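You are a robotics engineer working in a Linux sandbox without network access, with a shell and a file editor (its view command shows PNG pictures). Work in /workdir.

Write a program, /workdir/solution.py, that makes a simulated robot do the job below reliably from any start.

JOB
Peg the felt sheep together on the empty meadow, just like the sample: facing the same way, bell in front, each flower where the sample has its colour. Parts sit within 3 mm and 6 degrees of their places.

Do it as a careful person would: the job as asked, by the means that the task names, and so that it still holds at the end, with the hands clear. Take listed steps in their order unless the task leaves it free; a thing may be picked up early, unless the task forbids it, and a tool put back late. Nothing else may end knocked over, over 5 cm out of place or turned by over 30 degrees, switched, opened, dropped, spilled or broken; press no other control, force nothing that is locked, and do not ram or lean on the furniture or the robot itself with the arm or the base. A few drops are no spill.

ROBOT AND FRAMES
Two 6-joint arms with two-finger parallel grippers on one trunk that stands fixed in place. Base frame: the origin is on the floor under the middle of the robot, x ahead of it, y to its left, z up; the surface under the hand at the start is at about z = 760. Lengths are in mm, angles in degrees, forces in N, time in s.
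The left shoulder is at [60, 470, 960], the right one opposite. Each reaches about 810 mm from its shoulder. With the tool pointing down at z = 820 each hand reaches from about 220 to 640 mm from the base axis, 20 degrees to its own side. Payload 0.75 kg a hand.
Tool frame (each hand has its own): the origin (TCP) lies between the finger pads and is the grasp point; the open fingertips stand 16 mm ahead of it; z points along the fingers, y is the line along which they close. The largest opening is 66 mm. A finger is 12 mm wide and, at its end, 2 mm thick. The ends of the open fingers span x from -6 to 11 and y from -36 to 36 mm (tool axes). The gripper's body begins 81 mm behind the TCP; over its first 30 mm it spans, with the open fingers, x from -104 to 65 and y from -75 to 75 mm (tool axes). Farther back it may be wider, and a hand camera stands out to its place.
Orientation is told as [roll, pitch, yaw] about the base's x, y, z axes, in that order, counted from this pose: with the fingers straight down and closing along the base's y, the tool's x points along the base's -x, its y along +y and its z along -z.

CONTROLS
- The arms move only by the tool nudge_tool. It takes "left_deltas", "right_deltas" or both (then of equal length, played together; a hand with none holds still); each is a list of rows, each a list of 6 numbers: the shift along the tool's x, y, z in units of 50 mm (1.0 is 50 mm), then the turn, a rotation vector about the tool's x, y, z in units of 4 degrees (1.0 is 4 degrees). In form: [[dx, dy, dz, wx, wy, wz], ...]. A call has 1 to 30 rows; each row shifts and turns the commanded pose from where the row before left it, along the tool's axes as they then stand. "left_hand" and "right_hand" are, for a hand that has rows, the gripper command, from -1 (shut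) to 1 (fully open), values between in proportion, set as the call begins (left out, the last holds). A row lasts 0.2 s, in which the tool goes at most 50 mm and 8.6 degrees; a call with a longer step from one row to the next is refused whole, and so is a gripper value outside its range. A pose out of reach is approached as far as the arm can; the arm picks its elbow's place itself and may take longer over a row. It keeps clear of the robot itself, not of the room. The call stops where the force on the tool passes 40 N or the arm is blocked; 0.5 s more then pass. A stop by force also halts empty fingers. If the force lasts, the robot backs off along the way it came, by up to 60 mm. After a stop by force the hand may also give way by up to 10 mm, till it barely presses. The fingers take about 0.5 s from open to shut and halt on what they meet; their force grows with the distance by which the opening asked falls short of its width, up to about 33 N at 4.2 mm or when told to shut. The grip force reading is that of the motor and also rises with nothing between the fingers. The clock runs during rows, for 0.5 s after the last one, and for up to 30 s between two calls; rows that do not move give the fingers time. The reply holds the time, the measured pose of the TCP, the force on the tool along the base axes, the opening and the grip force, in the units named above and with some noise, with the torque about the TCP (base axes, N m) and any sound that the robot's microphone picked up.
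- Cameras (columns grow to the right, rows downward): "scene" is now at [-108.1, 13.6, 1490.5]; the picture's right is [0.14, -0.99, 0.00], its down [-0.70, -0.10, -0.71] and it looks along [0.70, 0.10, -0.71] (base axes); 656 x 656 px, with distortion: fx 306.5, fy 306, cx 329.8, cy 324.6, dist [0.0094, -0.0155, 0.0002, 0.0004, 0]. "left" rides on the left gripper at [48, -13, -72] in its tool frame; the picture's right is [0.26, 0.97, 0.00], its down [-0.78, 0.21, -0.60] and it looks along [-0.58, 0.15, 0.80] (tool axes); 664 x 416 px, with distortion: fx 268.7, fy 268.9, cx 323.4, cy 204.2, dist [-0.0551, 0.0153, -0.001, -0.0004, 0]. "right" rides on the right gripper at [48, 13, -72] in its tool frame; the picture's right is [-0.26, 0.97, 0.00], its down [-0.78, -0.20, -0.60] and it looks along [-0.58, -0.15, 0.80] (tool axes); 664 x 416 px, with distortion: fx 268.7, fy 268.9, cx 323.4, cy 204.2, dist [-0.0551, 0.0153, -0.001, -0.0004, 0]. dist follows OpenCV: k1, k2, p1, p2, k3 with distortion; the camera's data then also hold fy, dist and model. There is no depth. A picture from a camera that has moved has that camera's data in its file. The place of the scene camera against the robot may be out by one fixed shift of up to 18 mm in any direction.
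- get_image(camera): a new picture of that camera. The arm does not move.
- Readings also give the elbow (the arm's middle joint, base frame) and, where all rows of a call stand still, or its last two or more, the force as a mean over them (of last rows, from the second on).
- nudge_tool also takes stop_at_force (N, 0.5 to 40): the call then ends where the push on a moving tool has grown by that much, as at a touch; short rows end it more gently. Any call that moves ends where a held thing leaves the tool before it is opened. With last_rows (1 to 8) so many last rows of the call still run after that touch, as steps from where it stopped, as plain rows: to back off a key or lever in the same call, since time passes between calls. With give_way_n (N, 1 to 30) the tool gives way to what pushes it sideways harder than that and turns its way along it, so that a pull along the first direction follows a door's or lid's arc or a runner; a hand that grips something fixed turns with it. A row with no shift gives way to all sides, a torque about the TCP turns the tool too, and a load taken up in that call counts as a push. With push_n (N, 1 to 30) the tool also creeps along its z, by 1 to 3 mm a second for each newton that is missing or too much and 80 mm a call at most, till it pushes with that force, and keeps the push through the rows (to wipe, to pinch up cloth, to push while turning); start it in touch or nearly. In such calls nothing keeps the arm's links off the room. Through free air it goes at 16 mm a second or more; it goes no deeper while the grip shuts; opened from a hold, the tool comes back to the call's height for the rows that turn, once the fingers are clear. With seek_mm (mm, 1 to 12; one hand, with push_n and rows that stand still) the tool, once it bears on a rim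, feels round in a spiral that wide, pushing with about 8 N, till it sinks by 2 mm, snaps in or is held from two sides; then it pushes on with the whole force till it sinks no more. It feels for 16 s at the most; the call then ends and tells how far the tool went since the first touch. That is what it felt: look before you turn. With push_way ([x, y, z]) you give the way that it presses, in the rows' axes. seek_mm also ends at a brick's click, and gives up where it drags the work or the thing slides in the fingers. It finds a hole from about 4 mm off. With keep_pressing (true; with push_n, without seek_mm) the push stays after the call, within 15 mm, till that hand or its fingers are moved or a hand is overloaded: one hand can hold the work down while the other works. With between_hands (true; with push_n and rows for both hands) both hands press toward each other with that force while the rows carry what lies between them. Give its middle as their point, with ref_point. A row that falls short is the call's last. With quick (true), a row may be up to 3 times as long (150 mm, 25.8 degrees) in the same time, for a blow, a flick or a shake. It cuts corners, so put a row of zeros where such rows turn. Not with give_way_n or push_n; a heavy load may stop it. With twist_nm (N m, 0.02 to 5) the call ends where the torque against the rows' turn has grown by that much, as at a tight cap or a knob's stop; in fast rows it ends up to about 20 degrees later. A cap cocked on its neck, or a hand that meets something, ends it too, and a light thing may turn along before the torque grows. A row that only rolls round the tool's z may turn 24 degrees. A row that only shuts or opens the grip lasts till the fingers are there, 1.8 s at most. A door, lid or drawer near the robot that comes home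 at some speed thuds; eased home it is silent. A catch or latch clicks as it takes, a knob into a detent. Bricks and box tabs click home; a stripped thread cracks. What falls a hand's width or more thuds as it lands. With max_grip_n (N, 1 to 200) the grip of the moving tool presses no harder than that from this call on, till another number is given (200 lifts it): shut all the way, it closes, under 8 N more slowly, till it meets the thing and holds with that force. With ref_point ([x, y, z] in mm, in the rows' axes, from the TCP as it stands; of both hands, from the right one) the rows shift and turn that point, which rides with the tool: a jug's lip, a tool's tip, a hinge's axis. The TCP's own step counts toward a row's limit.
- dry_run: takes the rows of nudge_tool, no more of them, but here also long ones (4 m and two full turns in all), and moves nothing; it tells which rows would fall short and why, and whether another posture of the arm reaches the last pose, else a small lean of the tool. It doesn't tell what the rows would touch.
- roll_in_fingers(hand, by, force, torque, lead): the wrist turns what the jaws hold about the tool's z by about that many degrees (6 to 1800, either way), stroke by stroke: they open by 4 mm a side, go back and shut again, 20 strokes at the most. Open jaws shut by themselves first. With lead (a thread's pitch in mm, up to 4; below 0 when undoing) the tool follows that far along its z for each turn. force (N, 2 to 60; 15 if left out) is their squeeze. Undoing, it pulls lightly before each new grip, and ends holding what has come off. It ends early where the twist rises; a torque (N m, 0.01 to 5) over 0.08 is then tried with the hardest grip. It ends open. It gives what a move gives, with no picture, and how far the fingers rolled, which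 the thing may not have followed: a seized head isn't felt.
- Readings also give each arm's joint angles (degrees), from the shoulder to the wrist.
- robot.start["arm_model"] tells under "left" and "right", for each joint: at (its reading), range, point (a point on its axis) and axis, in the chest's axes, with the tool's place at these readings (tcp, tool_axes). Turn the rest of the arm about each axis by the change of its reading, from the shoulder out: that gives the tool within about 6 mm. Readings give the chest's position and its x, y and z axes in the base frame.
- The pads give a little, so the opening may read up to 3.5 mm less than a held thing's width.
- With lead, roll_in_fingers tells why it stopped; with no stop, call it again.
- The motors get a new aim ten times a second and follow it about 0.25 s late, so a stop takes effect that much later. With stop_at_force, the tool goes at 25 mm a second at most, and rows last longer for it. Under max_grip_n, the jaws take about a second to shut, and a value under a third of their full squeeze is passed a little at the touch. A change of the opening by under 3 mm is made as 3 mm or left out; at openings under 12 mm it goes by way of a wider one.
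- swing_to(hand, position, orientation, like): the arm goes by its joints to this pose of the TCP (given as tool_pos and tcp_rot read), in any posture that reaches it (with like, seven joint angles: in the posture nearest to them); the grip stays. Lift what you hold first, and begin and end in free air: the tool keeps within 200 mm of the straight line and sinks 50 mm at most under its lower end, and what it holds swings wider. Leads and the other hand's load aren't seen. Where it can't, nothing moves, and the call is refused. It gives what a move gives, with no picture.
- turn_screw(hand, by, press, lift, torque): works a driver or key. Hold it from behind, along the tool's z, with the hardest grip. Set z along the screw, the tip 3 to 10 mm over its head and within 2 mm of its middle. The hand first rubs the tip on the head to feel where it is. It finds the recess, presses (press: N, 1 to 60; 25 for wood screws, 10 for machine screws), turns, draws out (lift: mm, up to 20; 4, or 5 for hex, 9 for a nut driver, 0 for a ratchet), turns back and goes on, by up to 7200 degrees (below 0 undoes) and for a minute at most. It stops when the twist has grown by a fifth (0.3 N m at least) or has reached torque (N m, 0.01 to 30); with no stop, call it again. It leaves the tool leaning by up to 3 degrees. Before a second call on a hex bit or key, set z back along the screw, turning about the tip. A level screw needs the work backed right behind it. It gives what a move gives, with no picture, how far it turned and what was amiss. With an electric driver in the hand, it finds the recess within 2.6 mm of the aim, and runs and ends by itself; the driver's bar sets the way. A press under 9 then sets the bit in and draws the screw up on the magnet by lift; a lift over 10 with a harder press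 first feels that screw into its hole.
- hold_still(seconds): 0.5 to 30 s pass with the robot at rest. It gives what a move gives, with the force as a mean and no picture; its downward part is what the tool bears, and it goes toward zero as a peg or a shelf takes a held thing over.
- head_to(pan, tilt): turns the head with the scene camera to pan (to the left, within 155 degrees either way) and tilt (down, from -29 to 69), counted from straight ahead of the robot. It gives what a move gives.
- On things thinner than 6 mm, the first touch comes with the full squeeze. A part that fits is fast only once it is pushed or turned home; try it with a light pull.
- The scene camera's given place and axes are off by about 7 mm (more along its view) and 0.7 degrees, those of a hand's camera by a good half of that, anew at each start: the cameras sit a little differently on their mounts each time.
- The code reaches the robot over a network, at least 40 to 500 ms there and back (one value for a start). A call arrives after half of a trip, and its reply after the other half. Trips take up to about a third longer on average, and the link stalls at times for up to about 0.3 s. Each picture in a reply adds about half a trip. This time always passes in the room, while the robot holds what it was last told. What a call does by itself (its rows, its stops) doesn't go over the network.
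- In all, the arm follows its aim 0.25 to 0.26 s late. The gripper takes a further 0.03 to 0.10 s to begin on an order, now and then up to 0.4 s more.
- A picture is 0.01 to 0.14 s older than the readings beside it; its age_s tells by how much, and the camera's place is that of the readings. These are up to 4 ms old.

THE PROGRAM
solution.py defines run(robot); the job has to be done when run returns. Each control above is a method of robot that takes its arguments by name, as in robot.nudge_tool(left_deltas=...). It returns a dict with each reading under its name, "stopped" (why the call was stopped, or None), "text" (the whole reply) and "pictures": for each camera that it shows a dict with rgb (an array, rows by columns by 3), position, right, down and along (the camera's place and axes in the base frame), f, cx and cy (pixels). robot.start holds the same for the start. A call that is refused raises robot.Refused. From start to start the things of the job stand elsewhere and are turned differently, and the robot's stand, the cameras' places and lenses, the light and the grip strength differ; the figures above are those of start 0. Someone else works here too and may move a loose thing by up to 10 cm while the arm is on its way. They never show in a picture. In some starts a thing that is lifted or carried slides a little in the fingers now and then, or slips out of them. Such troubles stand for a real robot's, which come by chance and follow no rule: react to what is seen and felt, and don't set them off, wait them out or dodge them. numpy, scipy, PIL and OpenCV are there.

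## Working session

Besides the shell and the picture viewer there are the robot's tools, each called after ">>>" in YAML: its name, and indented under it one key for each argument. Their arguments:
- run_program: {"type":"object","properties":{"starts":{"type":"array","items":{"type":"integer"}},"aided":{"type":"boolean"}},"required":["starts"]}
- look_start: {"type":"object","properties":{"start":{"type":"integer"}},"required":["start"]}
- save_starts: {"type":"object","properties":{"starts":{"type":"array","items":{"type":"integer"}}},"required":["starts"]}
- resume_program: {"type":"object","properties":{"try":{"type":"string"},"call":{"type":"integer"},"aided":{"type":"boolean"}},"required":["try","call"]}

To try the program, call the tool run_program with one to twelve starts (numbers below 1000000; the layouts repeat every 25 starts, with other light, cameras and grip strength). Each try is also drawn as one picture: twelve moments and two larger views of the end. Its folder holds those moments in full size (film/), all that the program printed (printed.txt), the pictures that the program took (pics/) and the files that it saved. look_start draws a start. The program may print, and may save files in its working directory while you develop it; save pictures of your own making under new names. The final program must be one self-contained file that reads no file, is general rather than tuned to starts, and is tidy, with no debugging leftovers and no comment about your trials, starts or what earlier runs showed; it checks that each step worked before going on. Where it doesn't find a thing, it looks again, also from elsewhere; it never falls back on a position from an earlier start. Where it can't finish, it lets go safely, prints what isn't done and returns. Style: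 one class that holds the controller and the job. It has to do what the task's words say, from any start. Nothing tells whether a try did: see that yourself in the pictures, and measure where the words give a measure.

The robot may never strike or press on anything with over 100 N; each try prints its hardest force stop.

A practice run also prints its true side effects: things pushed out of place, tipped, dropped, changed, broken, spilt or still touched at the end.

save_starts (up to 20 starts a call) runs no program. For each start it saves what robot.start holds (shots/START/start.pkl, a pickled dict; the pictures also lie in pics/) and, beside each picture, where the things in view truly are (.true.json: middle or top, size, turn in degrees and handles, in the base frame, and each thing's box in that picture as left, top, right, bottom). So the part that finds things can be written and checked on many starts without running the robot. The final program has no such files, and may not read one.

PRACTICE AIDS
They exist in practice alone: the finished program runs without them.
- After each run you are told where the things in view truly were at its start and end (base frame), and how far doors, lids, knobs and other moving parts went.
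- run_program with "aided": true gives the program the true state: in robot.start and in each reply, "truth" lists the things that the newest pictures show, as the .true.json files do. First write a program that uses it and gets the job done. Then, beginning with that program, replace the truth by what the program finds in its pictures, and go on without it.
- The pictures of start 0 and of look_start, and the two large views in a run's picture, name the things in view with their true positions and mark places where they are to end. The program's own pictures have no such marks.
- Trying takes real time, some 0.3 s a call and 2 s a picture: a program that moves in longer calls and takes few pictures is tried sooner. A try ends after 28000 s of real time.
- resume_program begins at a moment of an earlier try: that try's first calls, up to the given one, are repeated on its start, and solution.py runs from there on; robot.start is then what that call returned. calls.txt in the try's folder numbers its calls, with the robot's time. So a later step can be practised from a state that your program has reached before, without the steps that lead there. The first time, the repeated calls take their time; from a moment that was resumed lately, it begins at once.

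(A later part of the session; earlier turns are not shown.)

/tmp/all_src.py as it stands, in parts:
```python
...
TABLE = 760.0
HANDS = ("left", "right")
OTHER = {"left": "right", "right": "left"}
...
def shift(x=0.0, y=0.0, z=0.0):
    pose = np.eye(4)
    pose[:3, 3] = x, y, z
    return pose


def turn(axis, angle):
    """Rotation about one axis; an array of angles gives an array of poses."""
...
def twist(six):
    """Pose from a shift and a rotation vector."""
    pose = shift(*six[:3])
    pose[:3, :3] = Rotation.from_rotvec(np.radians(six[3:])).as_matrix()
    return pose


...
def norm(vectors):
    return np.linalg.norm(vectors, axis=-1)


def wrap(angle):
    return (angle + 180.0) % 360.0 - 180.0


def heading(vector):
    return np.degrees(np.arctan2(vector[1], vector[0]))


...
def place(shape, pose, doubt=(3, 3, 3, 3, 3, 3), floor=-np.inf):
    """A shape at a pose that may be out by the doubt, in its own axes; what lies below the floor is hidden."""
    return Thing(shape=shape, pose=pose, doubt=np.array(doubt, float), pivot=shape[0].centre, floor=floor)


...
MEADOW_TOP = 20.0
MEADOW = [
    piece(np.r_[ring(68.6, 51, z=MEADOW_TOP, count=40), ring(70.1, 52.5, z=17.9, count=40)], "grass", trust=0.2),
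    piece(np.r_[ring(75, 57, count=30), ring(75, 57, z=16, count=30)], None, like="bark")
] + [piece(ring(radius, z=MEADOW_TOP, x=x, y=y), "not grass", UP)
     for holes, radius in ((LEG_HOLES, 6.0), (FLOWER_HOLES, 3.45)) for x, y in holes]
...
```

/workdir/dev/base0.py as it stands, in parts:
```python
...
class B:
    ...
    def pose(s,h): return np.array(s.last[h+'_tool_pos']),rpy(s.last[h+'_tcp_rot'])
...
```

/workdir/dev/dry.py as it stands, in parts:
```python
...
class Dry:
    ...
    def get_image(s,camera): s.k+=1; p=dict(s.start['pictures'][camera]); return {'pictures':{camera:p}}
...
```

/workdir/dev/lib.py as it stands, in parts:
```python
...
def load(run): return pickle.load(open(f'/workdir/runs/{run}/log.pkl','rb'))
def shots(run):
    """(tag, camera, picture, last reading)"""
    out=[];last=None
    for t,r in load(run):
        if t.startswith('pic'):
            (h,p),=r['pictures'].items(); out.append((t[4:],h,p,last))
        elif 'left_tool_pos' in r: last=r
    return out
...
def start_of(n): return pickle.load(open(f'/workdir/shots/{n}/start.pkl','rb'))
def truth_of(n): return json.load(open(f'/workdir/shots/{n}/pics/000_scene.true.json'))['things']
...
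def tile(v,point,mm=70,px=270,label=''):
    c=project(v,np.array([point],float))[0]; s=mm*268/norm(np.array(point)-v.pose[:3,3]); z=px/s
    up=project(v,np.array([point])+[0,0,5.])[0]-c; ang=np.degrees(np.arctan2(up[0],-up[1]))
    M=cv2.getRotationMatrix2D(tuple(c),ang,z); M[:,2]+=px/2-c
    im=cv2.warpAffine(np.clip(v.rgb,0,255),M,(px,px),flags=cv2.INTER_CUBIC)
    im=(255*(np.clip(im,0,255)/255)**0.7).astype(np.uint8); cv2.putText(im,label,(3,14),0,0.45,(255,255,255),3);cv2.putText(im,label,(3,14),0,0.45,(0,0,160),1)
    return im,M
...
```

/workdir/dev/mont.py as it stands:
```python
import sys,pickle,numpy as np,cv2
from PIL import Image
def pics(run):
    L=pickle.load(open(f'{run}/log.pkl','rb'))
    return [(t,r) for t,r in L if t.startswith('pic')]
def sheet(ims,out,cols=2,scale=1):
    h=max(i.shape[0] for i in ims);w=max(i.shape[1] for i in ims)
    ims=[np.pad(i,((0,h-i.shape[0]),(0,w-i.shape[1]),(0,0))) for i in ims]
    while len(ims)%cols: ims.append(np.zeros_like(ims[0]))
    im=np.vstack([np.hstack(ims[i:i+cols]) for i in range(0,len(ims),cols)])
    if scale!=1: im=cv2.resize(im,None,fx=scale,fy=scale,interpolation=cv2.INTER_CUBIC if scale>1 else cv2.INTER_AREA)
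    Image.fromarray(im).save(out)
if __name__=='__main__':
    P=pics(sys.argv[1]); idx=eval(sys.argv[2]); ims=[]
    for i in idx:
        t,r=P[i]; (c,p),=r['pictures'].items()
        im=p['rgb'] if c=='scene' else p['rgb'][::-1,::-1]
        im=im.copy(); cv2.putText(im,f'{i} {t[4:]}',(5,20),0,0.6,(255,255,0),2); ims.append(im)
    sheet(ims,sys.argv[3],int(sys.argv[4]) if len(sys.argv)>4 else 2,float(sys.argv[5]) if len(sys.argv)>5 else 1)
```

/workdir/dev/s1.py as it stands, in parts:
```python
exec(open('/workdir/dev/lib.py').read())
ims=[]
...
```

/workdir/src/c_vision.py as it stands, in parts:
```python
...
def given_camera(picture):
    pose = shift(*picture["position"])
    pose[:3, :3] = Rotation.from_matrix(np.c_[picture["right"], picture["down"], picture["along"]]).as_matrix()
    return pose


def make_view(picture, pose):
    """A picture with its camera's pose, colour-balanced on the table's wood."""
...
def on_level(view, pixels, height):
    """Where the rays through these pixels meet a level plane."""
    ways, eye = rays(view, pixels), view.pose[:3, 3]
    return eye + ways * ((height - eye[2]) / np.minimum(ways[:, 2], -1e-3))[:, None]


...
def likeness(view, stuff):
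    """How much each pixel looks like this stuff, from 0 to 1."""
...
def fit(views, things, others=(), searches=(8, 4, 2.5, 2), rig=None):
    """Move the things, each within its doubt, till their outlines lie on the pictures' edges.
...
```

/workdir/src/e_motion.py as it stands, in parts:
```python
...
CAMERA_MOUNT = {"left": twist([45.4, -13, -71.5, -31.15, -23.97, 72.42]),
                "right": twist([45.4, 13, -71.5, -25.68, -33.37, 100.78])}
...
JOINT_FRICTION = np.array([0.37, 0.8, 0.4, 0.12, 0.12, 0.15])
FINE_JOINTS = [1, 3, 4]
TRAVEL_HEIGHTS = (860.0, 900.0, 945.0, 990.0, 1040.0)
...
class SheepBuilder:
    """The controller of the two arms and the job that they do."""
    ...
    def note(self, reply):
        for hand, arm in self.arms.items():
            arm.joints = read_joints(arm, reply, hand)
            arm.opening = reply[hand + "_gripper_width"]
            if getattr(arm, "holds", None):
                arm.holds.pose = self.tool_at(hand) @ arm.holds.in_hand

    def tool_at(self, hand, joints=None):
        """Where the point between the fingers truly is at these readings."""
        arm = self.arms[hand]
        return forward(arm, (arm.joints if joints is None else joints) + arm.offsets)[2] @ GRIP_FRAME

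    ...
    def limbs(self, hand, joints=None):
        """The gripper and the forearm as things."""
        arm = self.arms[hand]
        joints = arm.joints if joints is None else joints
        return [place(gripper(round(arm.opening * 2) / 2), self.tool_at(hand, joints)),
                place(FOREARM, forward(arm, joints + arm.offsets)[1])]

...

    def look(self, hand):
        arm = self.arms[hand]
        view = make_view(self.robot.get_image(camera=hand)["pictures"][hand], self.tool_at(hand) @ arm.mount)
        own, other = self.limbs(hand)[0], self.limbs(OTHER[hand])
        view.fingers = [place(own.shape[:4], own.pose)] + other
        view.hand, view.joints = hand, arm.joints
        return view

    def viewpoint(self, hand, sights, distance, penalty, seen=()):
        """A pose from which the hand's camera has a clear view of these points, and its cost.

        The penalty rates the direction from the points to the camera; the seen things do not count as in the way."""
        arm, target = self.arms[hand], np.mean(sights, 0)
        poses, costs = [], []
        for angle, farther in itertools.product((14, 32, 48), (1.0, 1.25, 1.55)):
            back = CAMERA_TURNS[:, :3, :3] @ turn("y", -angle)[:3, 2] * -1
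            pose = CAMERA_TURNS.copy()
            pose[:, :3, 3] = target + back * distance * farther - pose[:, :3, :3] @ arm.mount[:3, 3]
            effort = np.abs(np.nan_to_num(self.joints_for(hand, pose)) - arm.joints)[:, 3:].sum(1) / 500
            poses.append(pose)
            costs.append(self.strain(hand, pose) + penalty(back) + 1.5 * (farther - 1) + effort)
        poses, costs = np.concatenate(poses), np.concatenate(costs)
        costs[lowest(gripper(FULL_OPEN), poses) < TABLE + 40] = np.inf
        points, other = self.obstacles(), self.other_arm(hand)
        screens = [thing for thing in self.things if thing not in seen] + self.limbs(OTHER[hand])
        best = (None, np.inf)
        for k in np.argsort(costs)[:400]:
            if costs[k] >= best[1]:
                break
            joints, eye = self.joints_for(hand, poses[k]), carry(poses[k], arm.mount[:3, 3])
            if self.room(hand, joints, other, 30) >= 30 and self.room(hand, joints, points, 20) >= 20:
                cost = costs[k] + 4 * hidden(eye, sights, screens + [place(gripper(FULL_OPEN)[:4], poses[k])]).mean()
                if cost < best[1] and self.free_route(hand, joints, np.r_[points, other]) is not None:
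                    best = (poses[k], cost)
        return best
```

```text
left [503.96  92.75 955.97] [39.77 25.66 80.75  1.83 38.75 -2.99]
left [452.67  -4.87 962.96] [ 56.11  53.46  25.68 -17.9   87.81  82.81]
left [579.26 146.94 962.96] [ 26.23  51.25  29.65  18.22  86.43 -83.88]
left [430.58   4.26 979.15] [52.43 41.66 42.14 -3.08 80.71 80.32]
left [536.55  87.91 985.47] [ 38.49  51.39  23.59   0.8   90.   -72.59]
right [ 403.4  -143.6  1006.76] [44.07 20.41 72.7  -0.5  81.98  3.32]
right [ 501.82 -110.52  955.97] [38.89 23.17 84.72  1.4  37.71 -2.39]
right [460.2   -5.35 962.96] [ 54.95  51.4   29.11 -18.08  86.42  83.23]
right [ 583.57 -159.8   962.96] [ 24.77  49.27  34.61  18.51  83.62 -84.99]
right [430.3  -21.77 979.15] [51.31 37.64 50.   -3.21 77.32 80.9 ]
right [ 534.48 -107.63  985.47] [ 37.24  43.17  38.38   0.93  83.49 -72.98]

start 7: the program ran to its end; ended at 98 s after 36 calls; force stops 0; side effects: none; picture: runs/013_start7/film.png
truly, at the start (base frame, mm): green meadow base middle [430.0, -23.0, 770.0], turned -107.0 degrees; black sheep leg middle [252.0, -1.0, 792.0], turned -90.0 degrees; black sheep leg middle [292.0, -1.0, 792.0], turned -90.0 degrees; black sheep leg middle [252.0, -39.0, 792.0], turned -90.0 degrees; black sheep leg middle [292.0, -39.0, 792.0], turned -90.0 degrees; yellow felt flower middle [252.0, -161.0, 785.0], turned -90.0 degrees; pink felt flower middle [252.0, -119.0, 785.0], turned -90.0 degrees; blue felt flower middle [292.0, -161.0, 785.0], turned -90.0 degrees; orange felt flower middle [292.0, -119.0, 785.0], turned -90.0 degrees; woolly sheep body middle [539.0, -224.0, 796.0], turned -36.0 degrees; red bell collar middle [219.0, -241.0, 764.0], turned -162.0 degrees; black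 sheep head middle [361.0, -189.0, 777.0], turned -81.0 degrees; black sheep ear middle [391.0, 173.0, 764.0], turned 6.0 degrees; black sheep ear middle [277.0, -220.0, 764.0], turned -121.0 degrees; cream wool tuft middle [254.0, 153.0, 774.0], turned 124.0 degrees; cream wool tuft middle [334.0, 102.0, 774.0], turned -21.0 degrees
truly, at the end (base frame, mm): green meadow base middle [430.0, -23.0, 770.0], turned -107.0 degrees; black sheep leg middle [252.0, -1.0, 792.0], turned -90.0 degrees; black sheep leg middle [292.0, -1.0, 792.0], turned -90.0 degrees; black sheep leg middle [252.0, -39.0, 792.0], turned -90.0 degrees; black sheep leg middle [292.0, -39.0, 792.0], turned -90.0 degrees; yellow felt flower middle [252.0, -161.0, 785.0], turned -90.0 degrees; pink felt flower middle [252.0, -119.0, 785.0], turned -90.0 degrees; blue felt flower middle [292.0, -161.0, 785.0], turned -90.0 degrees; orange felt flower middle [292.0, -119.0, 785.0], turned -90.0 degrees; woolly sheep body middle [539.0, -224.0, 796.0], turned -36.0 degrees; red bell collar middle [219.0, -241.0, 764.0], turned -162.0 degrees; black sheep head middle [361.0, -189.0, 777.0], turned -81.0 degrees; black sheep ear middle [391.0, 173.0, 764.0], turned 6.0 degrees; black sheep ear middle [277.0, -220.0, 764.0], turned -121.0 degrees; cream wool tuft middle [254.0, 153.0, 774.0], turned 124.0 degrees; cream wool tuft middle [334.0, 102.0, 774.0], turned -21.0 degrees
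[(np.float64(0.7422091006705598), array([421.93, -26.92]), array([52.7 , 69.74]), 11264.944259060576), (np.float64(16.76352018122326), array([664.51, -51.69]), array([36.54, 76.48]), 7779.541490783253), (np.float64(64.08819245377953), array([723.41, -19.39]), array([13.89, 18.47]), 616.9996731052088)]
left [ 244.52  120.23 1006.76] [63.17  5.01 94.53 -1.51 75.7   9.3 ]
left [350.09  93.77 955.97] [ 51.85   6.5  109.2    2.48  29.61  -3.81]
left [296.87 -14.96 962.96] [ 70.51  29.38  69.39 -19.79  70.1   91.32]
left [470.52  82.21 962.96] [ 36.92  35.36  59.    19.33  74.11 -90.18]
left [258.19  10.15 979.15] [68.04 18.94 80.77 -4.2  65.17 85.  ]
left [379.53  69.35 985.47] [ 51.28  21.4   76.42   0.89  67.21 -72.6 ]
right [ 239.79 -171.33 1006.76] [ 59.81  -3.42 104.64  -1.48  74.09   9.02]
right [ 343.54 -143.47  955.97] [ 48.14  -0.63 118.69   3.22  27.57  -4.59]
right [296.4  -31.97 962.96] [ 69.    20.91  82.6  -20.8   66.1   94.61]
right [ 464.42 -138.58  962.96] [ 32.52  26.34  74.19  20.21  68.58 -93.6 ]
right [256.3  -58.22 979.15] [65.93 10.3  93.29 -4.59 61.29 86.62]
right [ 374.19 -124.02  985.47] [ 47.56  12.75  89.29   0.8   63.11 -73.1 ]

start 8: the program ran to its end; ended at 114 s after 35 calls; force stops 0; side effects: none; picture: runs/013_start8/film.png
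truly, at the start (base frame, mm): green meadow base middle [570.0, -52.0, 770.0], turned -132.0 degrees; black sheep leg middle [460.0, 104.0, 792.0], turned -135.0 degrees; black sheep leg middle [489.0, 76.0, 792.0], turned -135.0 degrees; black sheep leg middle [433.0, 77.0, 792.0], turned -135.0 degrees; black sheep leg middle [462.0, 49.0, 792.0], turned -135.0 degrees; yellow felt flower middle [347.0, -9.0, 785.0], turned -135.0 degrees; pink felt flower middle [377.0, 21.0, 785.0], turned -135.0 degrees; blue felt flower middle [375.0, -37.0, 785.0], turned -135.0 degrees; orange felt flower middle [405.0, -8.0, 785.0], turned -135.0 degrees; woolly sheep body middle [493.0, -208.0, 796.0], turned 134.0 degrees; red bell collar middle [671.0, 92.0, 764.0], turned -79.0 degrees; black sheep head middle [408.0, -160.0, 777.0], turned 132.0 degrees; black sheep ear middle [549.0, 206.0, 764.0], turned 160.0 degrees; black sheep ear middle [602.0, 87.0, 764.0], turned 36.0 degrees; cream wool tuft middle [415.0, -83.0, 774.0], turned -72.0 degrees; cream wool tuft middle [519.0, 33.0, 774.0], turned -15.0 degrees
truly, at the end (base frame, mm): green meadow base middle [570.0, -52.0, 770.0], turned -132.0 degrees; black sheep leg middle [460.0, 104.0, 792.0], turned -135.0 degrees; black sheep leg middle [489.0, 76.0, 792.0], turned -135.0 degrees; black sheep leg middle [433.0, 77.0, 792.0], turned -135.0 degrees; black sheep leg middle [462.0, 49.0, 792.0], turned -135.0 degrees; yellow felt flower middle [347.0, -9.0, 785.0], turned -135.0 degrees; pink felt flower middle [377.0, 21.0, 785.0], turned -135.0 degrees; blue felt flower middle [375.0, -37.0, 785.0], turned -135.0 degrees; orange felt flower middle [405.0, -8.0, 785.0], turned -135.0 degrees; woolly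 sheep body middle [493.0, -208.0, 796.0], turned 134.0 degrees; red bell collar middle [671.0, 92.0, 764.0], turned -79.0 degrees; black sheep head middle [408.0, -160.0, 777.0], turned 132.0 degrees; black sheep ear middle [549.0, 206.0, 764.0], turned 160.0 degrees; black sheep ear middle [602.0, 87.0, 764.0], turned 36.0 degrees; cream wool tuft middle [415.0, -83.0, 774.0], turned -72.0 degrees; cream wool tuft middle [519.0, 33.0, 774.0], turned -15.0 degrees
[(np.float64(2.6352861096855316), array([546.59, -55.29]), array([50.72, 67.69]), 10372.10798609157), (np.float64(6.946002361008535), array([ 647.95, -234.65]), array([48.19, 75.81]), 8921.526199560612)]
left [ 359.29   85.7  1006.76] [52.54 23.75 67.67 -0.82 84.39  5.2 ]
left [461.09  56.14 955.97] [45.44 24.42 82.91  1.71 38.6  -2.59]
left [400.6  -36.07 962.96] [ 61.78  49.88  32.49 -17.89  84.31  84.02]
left [548.07  95.47 962.96] [ 31.85  53.92  26.02  17.92  87.81 -82.89]
left [379.22 -30.64 979.15] [58.43 41.83 42.16 -3.09 80.84 80.62]
left [492.77  42.38 985.47] [ 44.53  49.45  28.54   0.63  87.44 -72.38]
right [ 350.16 -188.99 1006.76] [44.85  6.63 92.54 -0.39 76.14  4.31]
right [ 448.58 -155.91  955.97] [ 38.2   10.9  103.37   2.71  31.58  -3.9 ]
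right [422.19 -37.76 962.96] [ 56.39  35.02  59.38 -19.31  73.28  89.41]
right [ 568.39 -172.76  962.96] [ 24.31  42.35  46.94  18.71  79.11 -87.29]
right [377.07 -67.16 979.15] [52.86 20.98 77.1  -3.8  66.4  83.01]
right [ 481.25 -153.02  985.47] [ 36.79  24.68  71.29   1.01  69.39 -73.58]

start 9: the program ran to its end; ended at 103 s after 35 calls; force stops 0; side effects: none; picture: runs/013_start9/film.png
truly, at the start (base frame, mm): green meadow base middle [588.0, -15.0, 770.0], turned -140.0 degrees; black sheep leg middle [496.0, 139.0, 792.0], turned -135.0 degrees; black sheep leg middle [524.0, 111.0, 792.0], turned -135.0 degrees; black sheep leg middle [469.0, 113.0, 792.0], turned -135.0 degrees; black sheep leg middle [497.0, 84.0, 792.0], turned -135.0 degrees; yellow felt flower middle [383.0, 26.0, 785.0], turned -135.0 degrees; pink felt flower middle [412.0, 56.0, 785.0], turned -135.0 degrees; blue felt flower middle [411.0, -2.0, 785.0], turned -135.0 degrees; orange felt flower middle [441.0, 28.0, 785.0], turned -135.0 degrees; woolly sheep body middle [529.0, -169.0, 796.0], turned -134.0 degrees; red bell collar middle [428.0, -134.0, 764.0], turned -135.0 degrees; black sheep head middle [345.0, -30.0, 777.0], turned 32.0 degrees; black sheep ear middle [657.0, 247.0, 764.0], turned -95.0 degrees; black sheep ear middle [743.0, 193.0, 764.0], turned -12.0 degrees; cream wool tuft middle [686.0, 134.0, 774.0], turned -22.0 degrees; cream wool tuft middle [388.0, -61.0, 774.0], turned -147.0 degrees
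truly, at the end (base frame, mm): green meadow base middle [588.0, -15.0, 770.0], turned -140.0 degrees; black sheep leg middle [496.0, 139.0, 792.0], turned -135.0 degrees; black sheep leg middle [524.0, 111.0, 792.0], turned -135.0 degrees; black sheep leg middle [469.0, 113.0, 792.0], turned -135.0 degrees; black sheep leg middle [497.0, 84.0, 792.0], turned -135.0 degrees; yellow felt flower middle [383.0, 26.0, 785.0], turned -135.0 degrees; pink felt flower middle [412.0, 56.0, 785.0], turned -135.0 degrees; blue felt flower middle [411.0, -2.0, 785.0], turned -135.0 degrees; orange felt flower middle [441.0, 28.0, 785.0], turned -135.0 degrees; woolly sheep body middle [529.0, -169.0, 796.0], turned -134.0 degrees; red bell collar middle [428.0, -134.0, 764.0], turned -135.0 degrees; black sheep head middle [345.0, -30.0, 777.0], turned 32.0 degrees; black sheep ear middle [657.0, 247.0, 764.0], turned -95.0 degrees; black sheep ear middle [743.0, 193.0, 764.0], turned -12.0 degrees; cream wool tuft middle [686.0, 134.0, 774.0], turned -22.0 degrees; cream wool tuft middle [388.0, -61.0, 774.0], turned -147.0 degrees
[(np.float64(2.1809050928195566), array([586.3 ,  -1.37]), array([50.74, 68.22]), 10491.06975698979), (np.float64(19.455765296032016), array([ 704.95, -216.81]), array([32.85, 73.41]), 7309.615771445446), (np.float64(68.67963662402154), array([ 767.57, -200.59]), array([10.96, 14.93]), 343.1042904560454)]
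left [ 391.7   133.93 1006.76] [45.62 20.23 73.09 -0.69 81.87  3.6 ]
left [490.78 101.61 955.97] [40.32 22.89 85.37  1.41 37.38 -2.29]
left [446.61  -2.51 962.96] [ 56.39  50.21  31.28 -17.9   85.47  83.53]
left [573.72 148.88 962.96] [ 26.1   47.73  36.59  18.31  82.67 -85.19]
left [417.1   13.17 979.15] [52.95 37.39 50.27 -3.03 77.67 81.09]
left [523.35  96.45 985.47] [ 38.72  42.43  40.82   0.92  81.61 -72.68]
right [ 391.48 -136.48 1006.76] [45.47 20.02 73.38 -0.51 81.96  3.61]
right [ 490.49 -104.07  955.97] [39.94 22.21 86.19  1.71 37.08 -2.4 ]
right [446.61   0.17 962.96] [ 56.3   50.33  31.85 -18.    85.14  83.61]
right [ 580.75 -144.93  962.96] [ 26.21  53.14  27.35  18.11  86.83 -83.28]
right [417.05 -15.59 979.15] [52.87 36.23 52.3  -3.2  76.58 80.92]
right [523.07 -99.18 985.47] [ 38.4   42.15  40.94   1.12  82.01 -72.89]

start 10: the program ran to its end; ended at 98 s after 35 calls; force stops 0; side effects: none; picture: runs/013_start10/film.png
truly, at the start (base frame, mm): green meadow base middle [554.0, -57.0, 770.0], turned 144.0 degrees; black sheep leg middle [466.0, 98.0, 792.0], turned -140.0 degrees; black sheep leg middle [492.0, 67.0, 792.0], turned -140.0 degrees; black sheep leg middle [437.0, 73.0, 792.0], turned -140.0 degrees; black sheep leg middle [463.0, 43.0, 792.0], turned -140.0 degrees; yellow felt flower middle [344.0, -5.0, 785.0], turned -140.0 degrees; pink felt flower middle [376.0, 22.0, 785.0], turned -140.0 degrees; blue felt flower middle [369.0, -36.0, 785.0], turned -140.0 degrees; orange felt flower middle [402.0, -9.0, 785.0], turned -140.0 degrees; woolly sheep body middle [443.0, -150.0, 796.0], turned -147.0 degrees; red bell collar middle [555.0, -237.0, 764.0], turned -37.0 degrees; black sheep head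 middle [341.0, -108.0, 777.0], turned -9.0 degrees; black sheep ear middle [282.0, -42.0, 764.0], turned 77.0 degrees; black sheep ear middle [564.0, 214.0, 764.0], turned -166.0 degrees; cream wool tuft middle [526.0, 163.0, 774.0], turned -29.0 degrees; cream wool tuft middle [595.0, 46.0, 774.0], turned -139.0 degrees
truly, at the end (base frame, mm): green meadow base middle [554.0, -57.0, 770.0], turned 144.0 degrees; black sheep leg middle [466.0, 98.0, 792.0], turned -140.0 degrees; black sheep leg middle [492.0, 67.0, 792.0], turned -140.0 degrees; black sheep leg middle [437.0, 73.0, 792.0], turned -140.0 degrees; black sheep leg middle [463.0, 43.0, 792.0], turned -140.0 degrees; yellow felt flower middle [344.0, -5.0, 785.0], turned -140.0 degrees; pink felt flower middle [376.0, 22.0, 785.0], turned -140.0 degrees; blue felt flower middle [369.0, -36.0, 785.0], turned -140.0 degrees; orange felt flower middle [402.0, -9.0, 785.0], turned -140.0 degrees; woolly sheep body middle [443.0, -150.0, 796.0], turned -147.0 degrees; red bell collar middle [555.0, -237.0, 764.0], turned -37.0 degrees; black sheep head middle [341.0, -108.0, 777.0], turned -9.0 degrees; black sheep ear middle [282.0, -42.0, 764.0], turned 77.0 degrees; black sheep ear middle [564.0, 214.0, 764.0], turned -166.0 degrees; cream wool tuft middle [526.0, 163.0, 774.0], turned -29.0 degrees; cream wool tuft middle [595.0, 46.0, 774.0], turned -139.0 degrees
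[(np.float64(2.7730675837097065), array([546.97, -47.44]), array([50.28, 67.82]), 10361.077669910592), (np.float64(6.342079200522215), array([ 691.57, -221.99]), array([47.03, 73.94]), 8939.936361290514)]
left [ 359.03   93.11 1006.76] [52.29 21.79 70.33 -1.   83.35  5.32]
left [460.6   63.33 955.97] [44.92 23.56 83.95  1.79 37.67 -2.51]
left [407.69 -36.64 962.96] [ 61.23  52.7   27.21 -18.01  87.02  83.11]
left [547.26 103.34 962.96] [ 31.13  49.69  32.29  18.21  84.99 -84.48]
left [379.4  -23.62 979.15] [58.13 39.78 46.81 -3.11 78.33 81.01]
left [492.38  50.28 985.47] [ 43.93  46.64  33.4    0.72  85.68 -72.29]
right [ 351.19 -181.71 1006.76] [44.91  7.86 91.01 -0.69 76.86  3.91]
right [ 449.84 -148.9   955.97] [ 39.16  11.86 101.83   2.19  31.63  -3.2 ]
right [422.42 -31.   962.96] [ 56.62  36.53  57.03 -18.71  74.2   88.19]
right [ 569.79 -164.7   962.96] [ 25.05  43.81  44.04  18.63  80.33 -86.29]
right [377.55 -60.26 979.15] [53.23 22.3  75.34 -3.7  67.13 82.7 ]
right [ 482.48 -145.2   985.47] [ 37.39  25.71  69.64   1.11  70.12 -73.59]

start 11: the program ran to its end; ended at 103 s after 36 calls; force stops 0; side effects: none; picture: runs/013_start11/film.png
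truly, at the start (base frame, mm): green meadow base middle [607.0, 26.0, 770.0], turned -47.0 degrees; black sheep leg middle [438.0, 104.0, 792.0], turned -139.0 degrees; black sheep leg middle [464.0, 74.0, 792.0], turned -139.0 degrees; black sheep leg middle [409.0, 79.0, 792.0], turned -139.0 degrees; black sheep leg middle [436.0, 49.0, 792.0], turned -139.0 degrees; yellow felt flower middle [317.0, -1.0, 785.0], turned -139.0 degrees; pink felt flower middle [349.0, 26.0, 785.0], turned -139.0 degrees; blue felt flower middle [344.0, -32.0, 785.0], turned -139.0 degrees; orange felt flower middle [375.0, -4.0, 785.0], turned -139.0 degrees; woolly sheep body middle [522.0, -212.0, 796.0], turned -100.0 degrees; red bell collar middle [470.0, -38.0, 764.0], turned 141.0 degrees; black sheep head middle [358.0, -123.0, 777.0], turned 134.0 degrees; black sheep ear middle [600.0, -90.0, 764.0], turned -116.0 degrees; black sheep ear middle [679.0, 168.0, 764.0], turned -99.0 degrees; cream wool tuft middle [588.0, -155.0, 774.0], turned -127.0 degrees; cream wool tuft middle [438.0, -158.0, 774.0], turned 179.0 degrees
truly, at the end (base frame, mm): green meadow base middle [607.0, 26.0, 770.0], turned -47.0 degrees; black sheep leg middle [438.0, 104.0, 792.0], turned -139.0 degrees; black sheep leg middle [464.0, 74.0, 792.0], turned -139.0 degrees; black sheep leg middle [409.0, 79.0, 792.0], turned -139.0 degrees; black sheep leg middle [436.0, 49.0, 792.0], turned -139.0 degrees; yellow felt flower middle [317.0, -1.0, 785.0], turned -139.0 degrees; pink felt flower middle [349.0, 26.0, 785.0], turned -139.0 degrees; blue felt flower middle [344.0, -32.0, 785.0], turned -139.0 degrees; orange felt flower middle [375.0, -4.0, 785.0], turned -139.0 degrees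; woolly sheep body middle [522.0, -212.0, 796.0], turned -100.0 degrees; red bell collar middle [470.0, -38.0, 764.0], turned 141.0 degrees; black sheep head middle [358.0, -123.0, 777.0], turned 134.0 degrees; black sheep ear middle [600.0, -90.0, 764.0], turned -116.0 degrees; black sheep ear middle [679.0, 168.0, 764.0], turned -99.0 degrees; cream wool tuft middle [588.0, -155.0, 774.0], turned -127.0 degrees; cream wool tuft middle [438.0, -158.0, 774.0], turned 179.0 degrees
[(np.float64(3.1534837976524304), array([584.08,  13.05]), array([50.25, 67.38]), 10336.920023504053), (np.float64(27.894855893628378), array([ 701.79, -221.13]), array([24.18, 67.98]), 5005.963568411302), (np.float64(68.63832109635786), array([ 759.72, -205.94]), array([12.94, 13.56]), 377.8104538321495)]
left [ 388.48  147.48 1006.76] [45.02 17.77 76.82 -0.5  80.82  3.7 ]
left [487.2  114.75 955.97] [39.44 20.81 88.51  1.61 35.81 -2.6 ]
left [451.95   3.48 962.96] [ 55.81  49.8   32.76 -17.81  85.06  84.1 ]
left [584.57 149.97 962.96] [ 25.5   53.91  26.11  18.    87.51 -83.3 ]
left [414.69  26.13 979.15] [52.34 33.51 56.99 -3.12 74.19 80.92]
left [519.83 110.82 985.47] [ 37.97  38.53  48.01   0.8   78.45 -72.79]
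right [ 390.58 -123.18 1006.76] [46.96 22.02 70.18 -0.67 83.17  4.  ]
right [490.07 -91.3  955.97] [40.95 24.05 83.57  2.42 38.08 -3.18]
right [437.03   5.39 962.96] [ 57.32  48.07  35.44 -18.41  83.55  84.6 ]
right [ 573.68 -137.36  962.96] [ 27.13  51.98  28.32  17.92  87.23 -83.59]
right [415.1   -3.07 979.15] [53.81 38.7  48.28 -3.02 78.08 80.89]
right [522.55 -84.81 985.47] [ 39.52  45.89  34.09   0.82  85.09 -72.7 ]
```

```bash
cd /workdir; python3 dev/mont.py runs/013_start9 "range(1,15)" v_a.png 4 0.62
```

```text
(no output)
```

View /workdir/v_a.png

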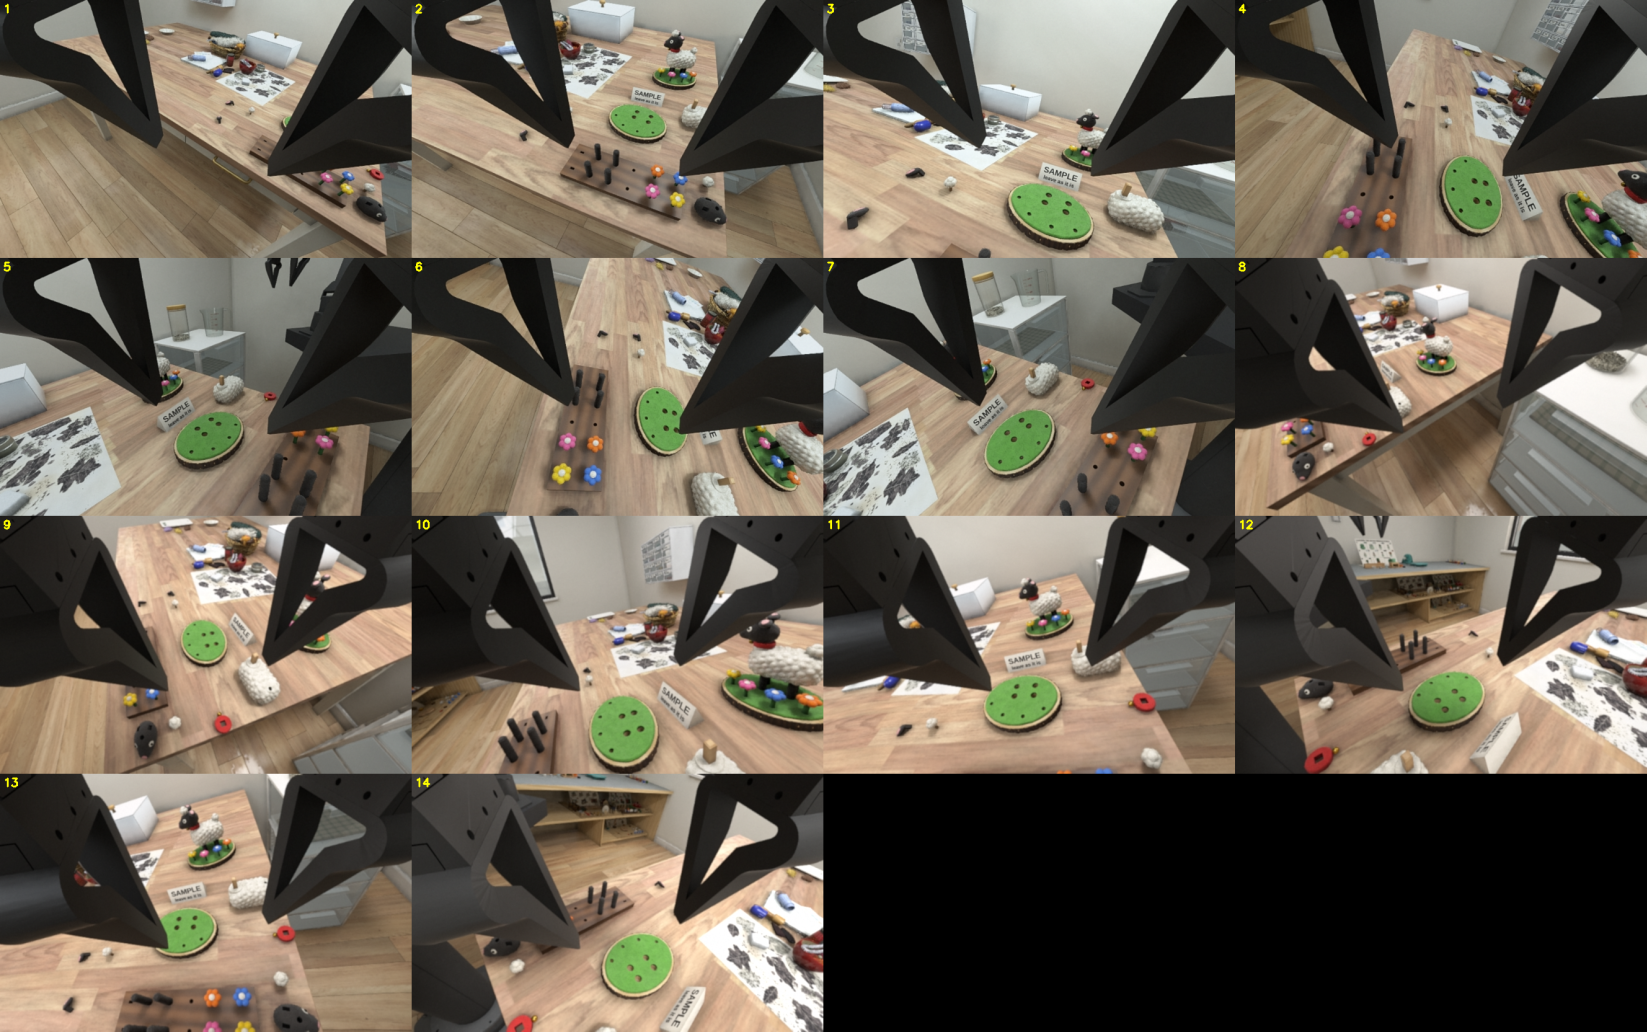

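```bash
cd /workdir; python3 - <<'E'
s=open('src/e_motion.py').read()
a=s.index('    def look(self, hand):');b=s.index('    def viewpoint(')
s=s[:a]+'''    def look(self, hand):
        view = make_view(self.robot.get_image(camera=hand)["pictures"][hand], np.eye(4))
        view.hand, view.joints, view.others = hand, self.arms[hand].joints, self.limbs(OTHER[hand])
        view.own = self.limbs(hand)[0].shape[:4]
        return self.aimed(view)

    def aimed(self, view):
        """Give a view its camera's pose and the fingers that block it, as the arm is now known."""
        tool = self.tool_at(view.hand, view.joints)
        view.pose, view.fingers = tool @ self.arms[view.hand].mount, [place(view.own, tool)] + view.others
        return view

'''+s[b:]
open('src/e_motion.py','w').write(s)
E
cat > src/f_survey.py <<'E'

    # ------------------------------------------------------------ the survey

    def find_mount(self, hand, views):
        """Where the hand's camera sits, from the fingers in its pictures."""
        rig = Record(doubt=np.array([6, 6, 6, 0.4, 0.4, 0.4]), poses=lambda state: len(views) * [
            shift(*state[:3]) @ CAMERA_MOUNT[hand] @ twist(np.r_[0, 0, 0, state[3:]])])
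        for view in views:
            view.pose, view.fingers = CAMERA_MOUNT[hand], []
        fingers = place(views[0].own, np.eye(4), [1e-3] * 6)
        fit(views, [fingers], searches=(40, 25, 12, 6, 3, 2), rig=rig)
        self.arms[hand].mount = views[0].pose
        return fingers.match

    def calibrate(self, views, things, searches, others=()):
        """Fit these things together with the errors of the joint readings."""
        begin = np.concatenate([self.arms[hand].offsets for hand in HANDS])

        def poses(state):
            for hand, offsets in zip(HANDS, (begin + state).reshape(2, 6)):
                self.arms[hand].offsets = offsets
            return [self.aimed(view).pose for view in views]

        fit(views, things, others, searches, Record(doubt=np.tile(OFFSET_DOUBT, 2), poses=poses))

    def find_meadow(self, views, rough):
        """The meadow near this rough pose; its rim is fitted first, then its holes either way round."""
        rim = place(MEADOW[:2], rough, (30, 30, 0.01, 0.01, 0.01, 15))
        self.calibrate(views, [rim], (45, 30, 18, 10, 5))
        tries = [place(MEADOW, rim.pose @ turn("z", angle), LEVEL_DOUBT) for angle in (0, 180)]
        for meadow in tries:
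            fit(views, [meadow], searches=(5, 3))
        meadow = max(tries, key=lambda thing: thing.match)
        self.calibrate(views, [meadow], (4, 2.5))
        return meadow
E
python3 - <<'E'
s=open('/workdir/src/e_motion.py').read()
s=s.replace('FINE_JOINTS =','OFFSET_DOUBT = np.array([2.0, 0.7, 0.7, 2.5, 2.5, 2.5])\nLEVEL_DOUBT = (5, 5, 0.01, 0.01, 0.01, 8)\nFINE_JOINTS =')
open('/workdir/src/e_motion.py','w').write(s)
s=open('/workdir/src/c_vision.py').read()
s+='''

def green_patches(view):
    """Rough poses of the green patches that may be a meadow, the most like an empty one first."""
    mask = cv2.morphologyEx((likeness(view, "grass") > 0.4).astype(np.uint8), cv2.MORPH_CLOSE, np.ones((3, 3)))
    count, labels = cv2.connectedComponents(mask)
    patches = []
    for label in range(1, count):
        pixels = np.argwhere(labels == label)[:, ::-1]
        if len(pixels) > 40:
            spots = on_level(view, pixels, TABLE + MEADOW_TOP)[:, :2]
            squares, axes = np.linalg.eigh(np.cov(spots.T))
            fill = min(len(pixels) / (cv2.contourArea(cv2.convexHull(pixels)) + 1), 1)
            middle = spots.mean(0)
            if 120 < middle[0] < 900 and abs(middle[1]) < 600:
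                patches.append(Record(pose=shift(*middle, TABLE) @ turn("z", heading(axes[:, 1])),
                                      misfit=norm(2 * np.sqrt(np.abs(squares)) - [52, 70]) + 60 * (1 - fill)))
    return sorted(patches, key=lambda patch: patch.misfit)
'''
open('/workdir/src/c_vision.py','w').write(s)
E
cat >> dev/lib.py <<'E'
def replay(run):
    """builder, scene views, hand views of a logged run"""
    L=load(run);st=dict(start_of(5));first=[r for t,r in L if 'left_tool_pos' in r][0]
    b=SheepBuilder(Record(start=st));S=[];V=[]
    for k,(t,h,p,r) in enumerate(shots(run)):
        if h=='scene': S.append(make_view(p,given_camera(p)));continue
        b.note(r);b.robot.get_image=lambda camera:{'pictures':{h:p}};v=b.look(h);v.index=k;V.append(v)
    return b,S,V
E
cat > dev/g1.py <<'E'
exec(open('/workdir/dev/lib.py').read())
for n in eval(sys.argv[1]):
    b,S,V=replay(f'013_start{n}');t0=time.time();g=green_patches(S[0]);T=truth_of(n)[0]
    m=[b.find_mount(h,[v for v in V if v.hand==h]) for h in HANDS];t1=time.time()
    for v in V: b.aimed(v)
    M=b.find_meadow(V,g[0].pose)
    print(n,[round(x.misfit) for x in g[:2]],np.round(m,2),'match',round(M.match,2),M.count,'err',M.pose[:2,3]-T['centre'][:2],round(wrap(heading(M.pose[:,0])-T['yaw']),1),b.arms['left'].offsets,b.arms['right'].offsets,round(t1-t0,1),round(time.time()-t1,1))
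    pickle.dump(({h:(a.offsets,a.mount) for h,a in b.arms.items()},M.pose),open(f'/tmp/cal{n}.pkl','wb'))
E
python3 dev/g1.py "range(6)" > /tmp/o1 & python3 dev/g1.py "range(6,12)" > /tmp/o2; wait; cat /tmp/o1 /tmp/o2
```

```text
0 [1, 36] [0.93 0.96] match 0.97 2397 err [-0.29 -0.11] -0.0 [ 1.31  0.63 -0.81 -2.65 -0.15 -1.06] [-0.29  0.13 -0.49  0.54  0.8  -3.43] 0.2 0.5
1 [4, 33] [0.94 0.93] match 0.99 2392 err [-0.12 -1.18] -0.1 [-0.76 -0.01 -0.39  2.34  0.15 -3.63] [ 0.95  0.31 -0.36 -2.66  0.12  0.79] 0.2 0.5
2 [3, 34] [0.93 0.95] match 0.96 2345 err [-4.37 -4.4 ] -0.1 [ 1.24 -0.1  -0.08 -1.66 -0.66 -1.36] [-0.66 -0.42  0.59  0.59  1.54 -3.68] 0.2 0.5
3 [3, 36] [0.9  0.93] match 0.96 2394 err [4.04 0.6 ] 0.6 [-1.62  0.25 -1.03  4.    0.91  1.63] [-0.48 -0.2   0.08  1.51 -1.22 -2.23] 0.2 0.5
4 [0, 37] [0.93 0.96] match 0.97 2349 err [-3.8  3.9] -0.0 [ 0.43  0.13 -0.25 -1.69  1.3  -1.09] [-0.88 -0.18 -0.11  3.38  0.9   2.37] 0.2 0.5
5 [2, 35] [0.94 0.95] match 0.98 2308 err [-4.73 -2.7 ] -0.2 [-0.74  0.14 -0.57  2.52  1.83  0.59] [-1.95  0.09 -0.36  3.34  3.42  1.02] 0.2 0.5
6 [7, 48] [0.97 0.89] match 0.95 2304 err [-0.22 -3.72] -0.2 [-0.72  0.11 -0.49  2.8  -0.23  0.39] [-1.6  -0.08 -0.43  3.09  2.04  0.62] 0.3 0.5
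7 [1, 46] [0.9  0.92] match 0.96 2395 err [ 0.52 -2.13] -0.6 [-1.3  -0.15 -0.12  3.79  0.04 -2.29] [-0.35 -0.03 -0.53  0.03  1.61 -0.08] 0.2 0.5
8 [3, 39] [0.94 0.94] match 0.97 2372 err [-1.15  2.62] -0.0 [ 0.54  0.7  -1.3  -2.49  1.89 -0.21] [ 0.14  0.21 -0.66  0.76  0.39 -2.57] 0.2 0.5
9 [2, 48] [0.94 0.97] match 0.95 2313 err [-0.18 -2.4 ] -0.3 [-0.54 -0.08  0.01  2.01 -0.56  0.92] [-0.04 -0.15 -0.13 -0.54  1.03  1.81] 0.2 0.5
10 [3, 36] [0.91 0.96] match 0.96 2417 err [4.1  7.19] 0.4 [-0.24  0.11 -0.46 -1.08  1.01 -0.48] [ 1.24  0.39 -0.65 -1.18 -2.16 -1.11] 0.2 0.5
11 [3, 45] [0.95 0.92] match 0.96 2362 err [-2.47  1.85] 0.8 [-0.72  0.63 -1.2   1.07  3.14 -3.38] [-0.43  0.04 -0.59  1.93  1.11 -0.72] 0.2 0.5
```

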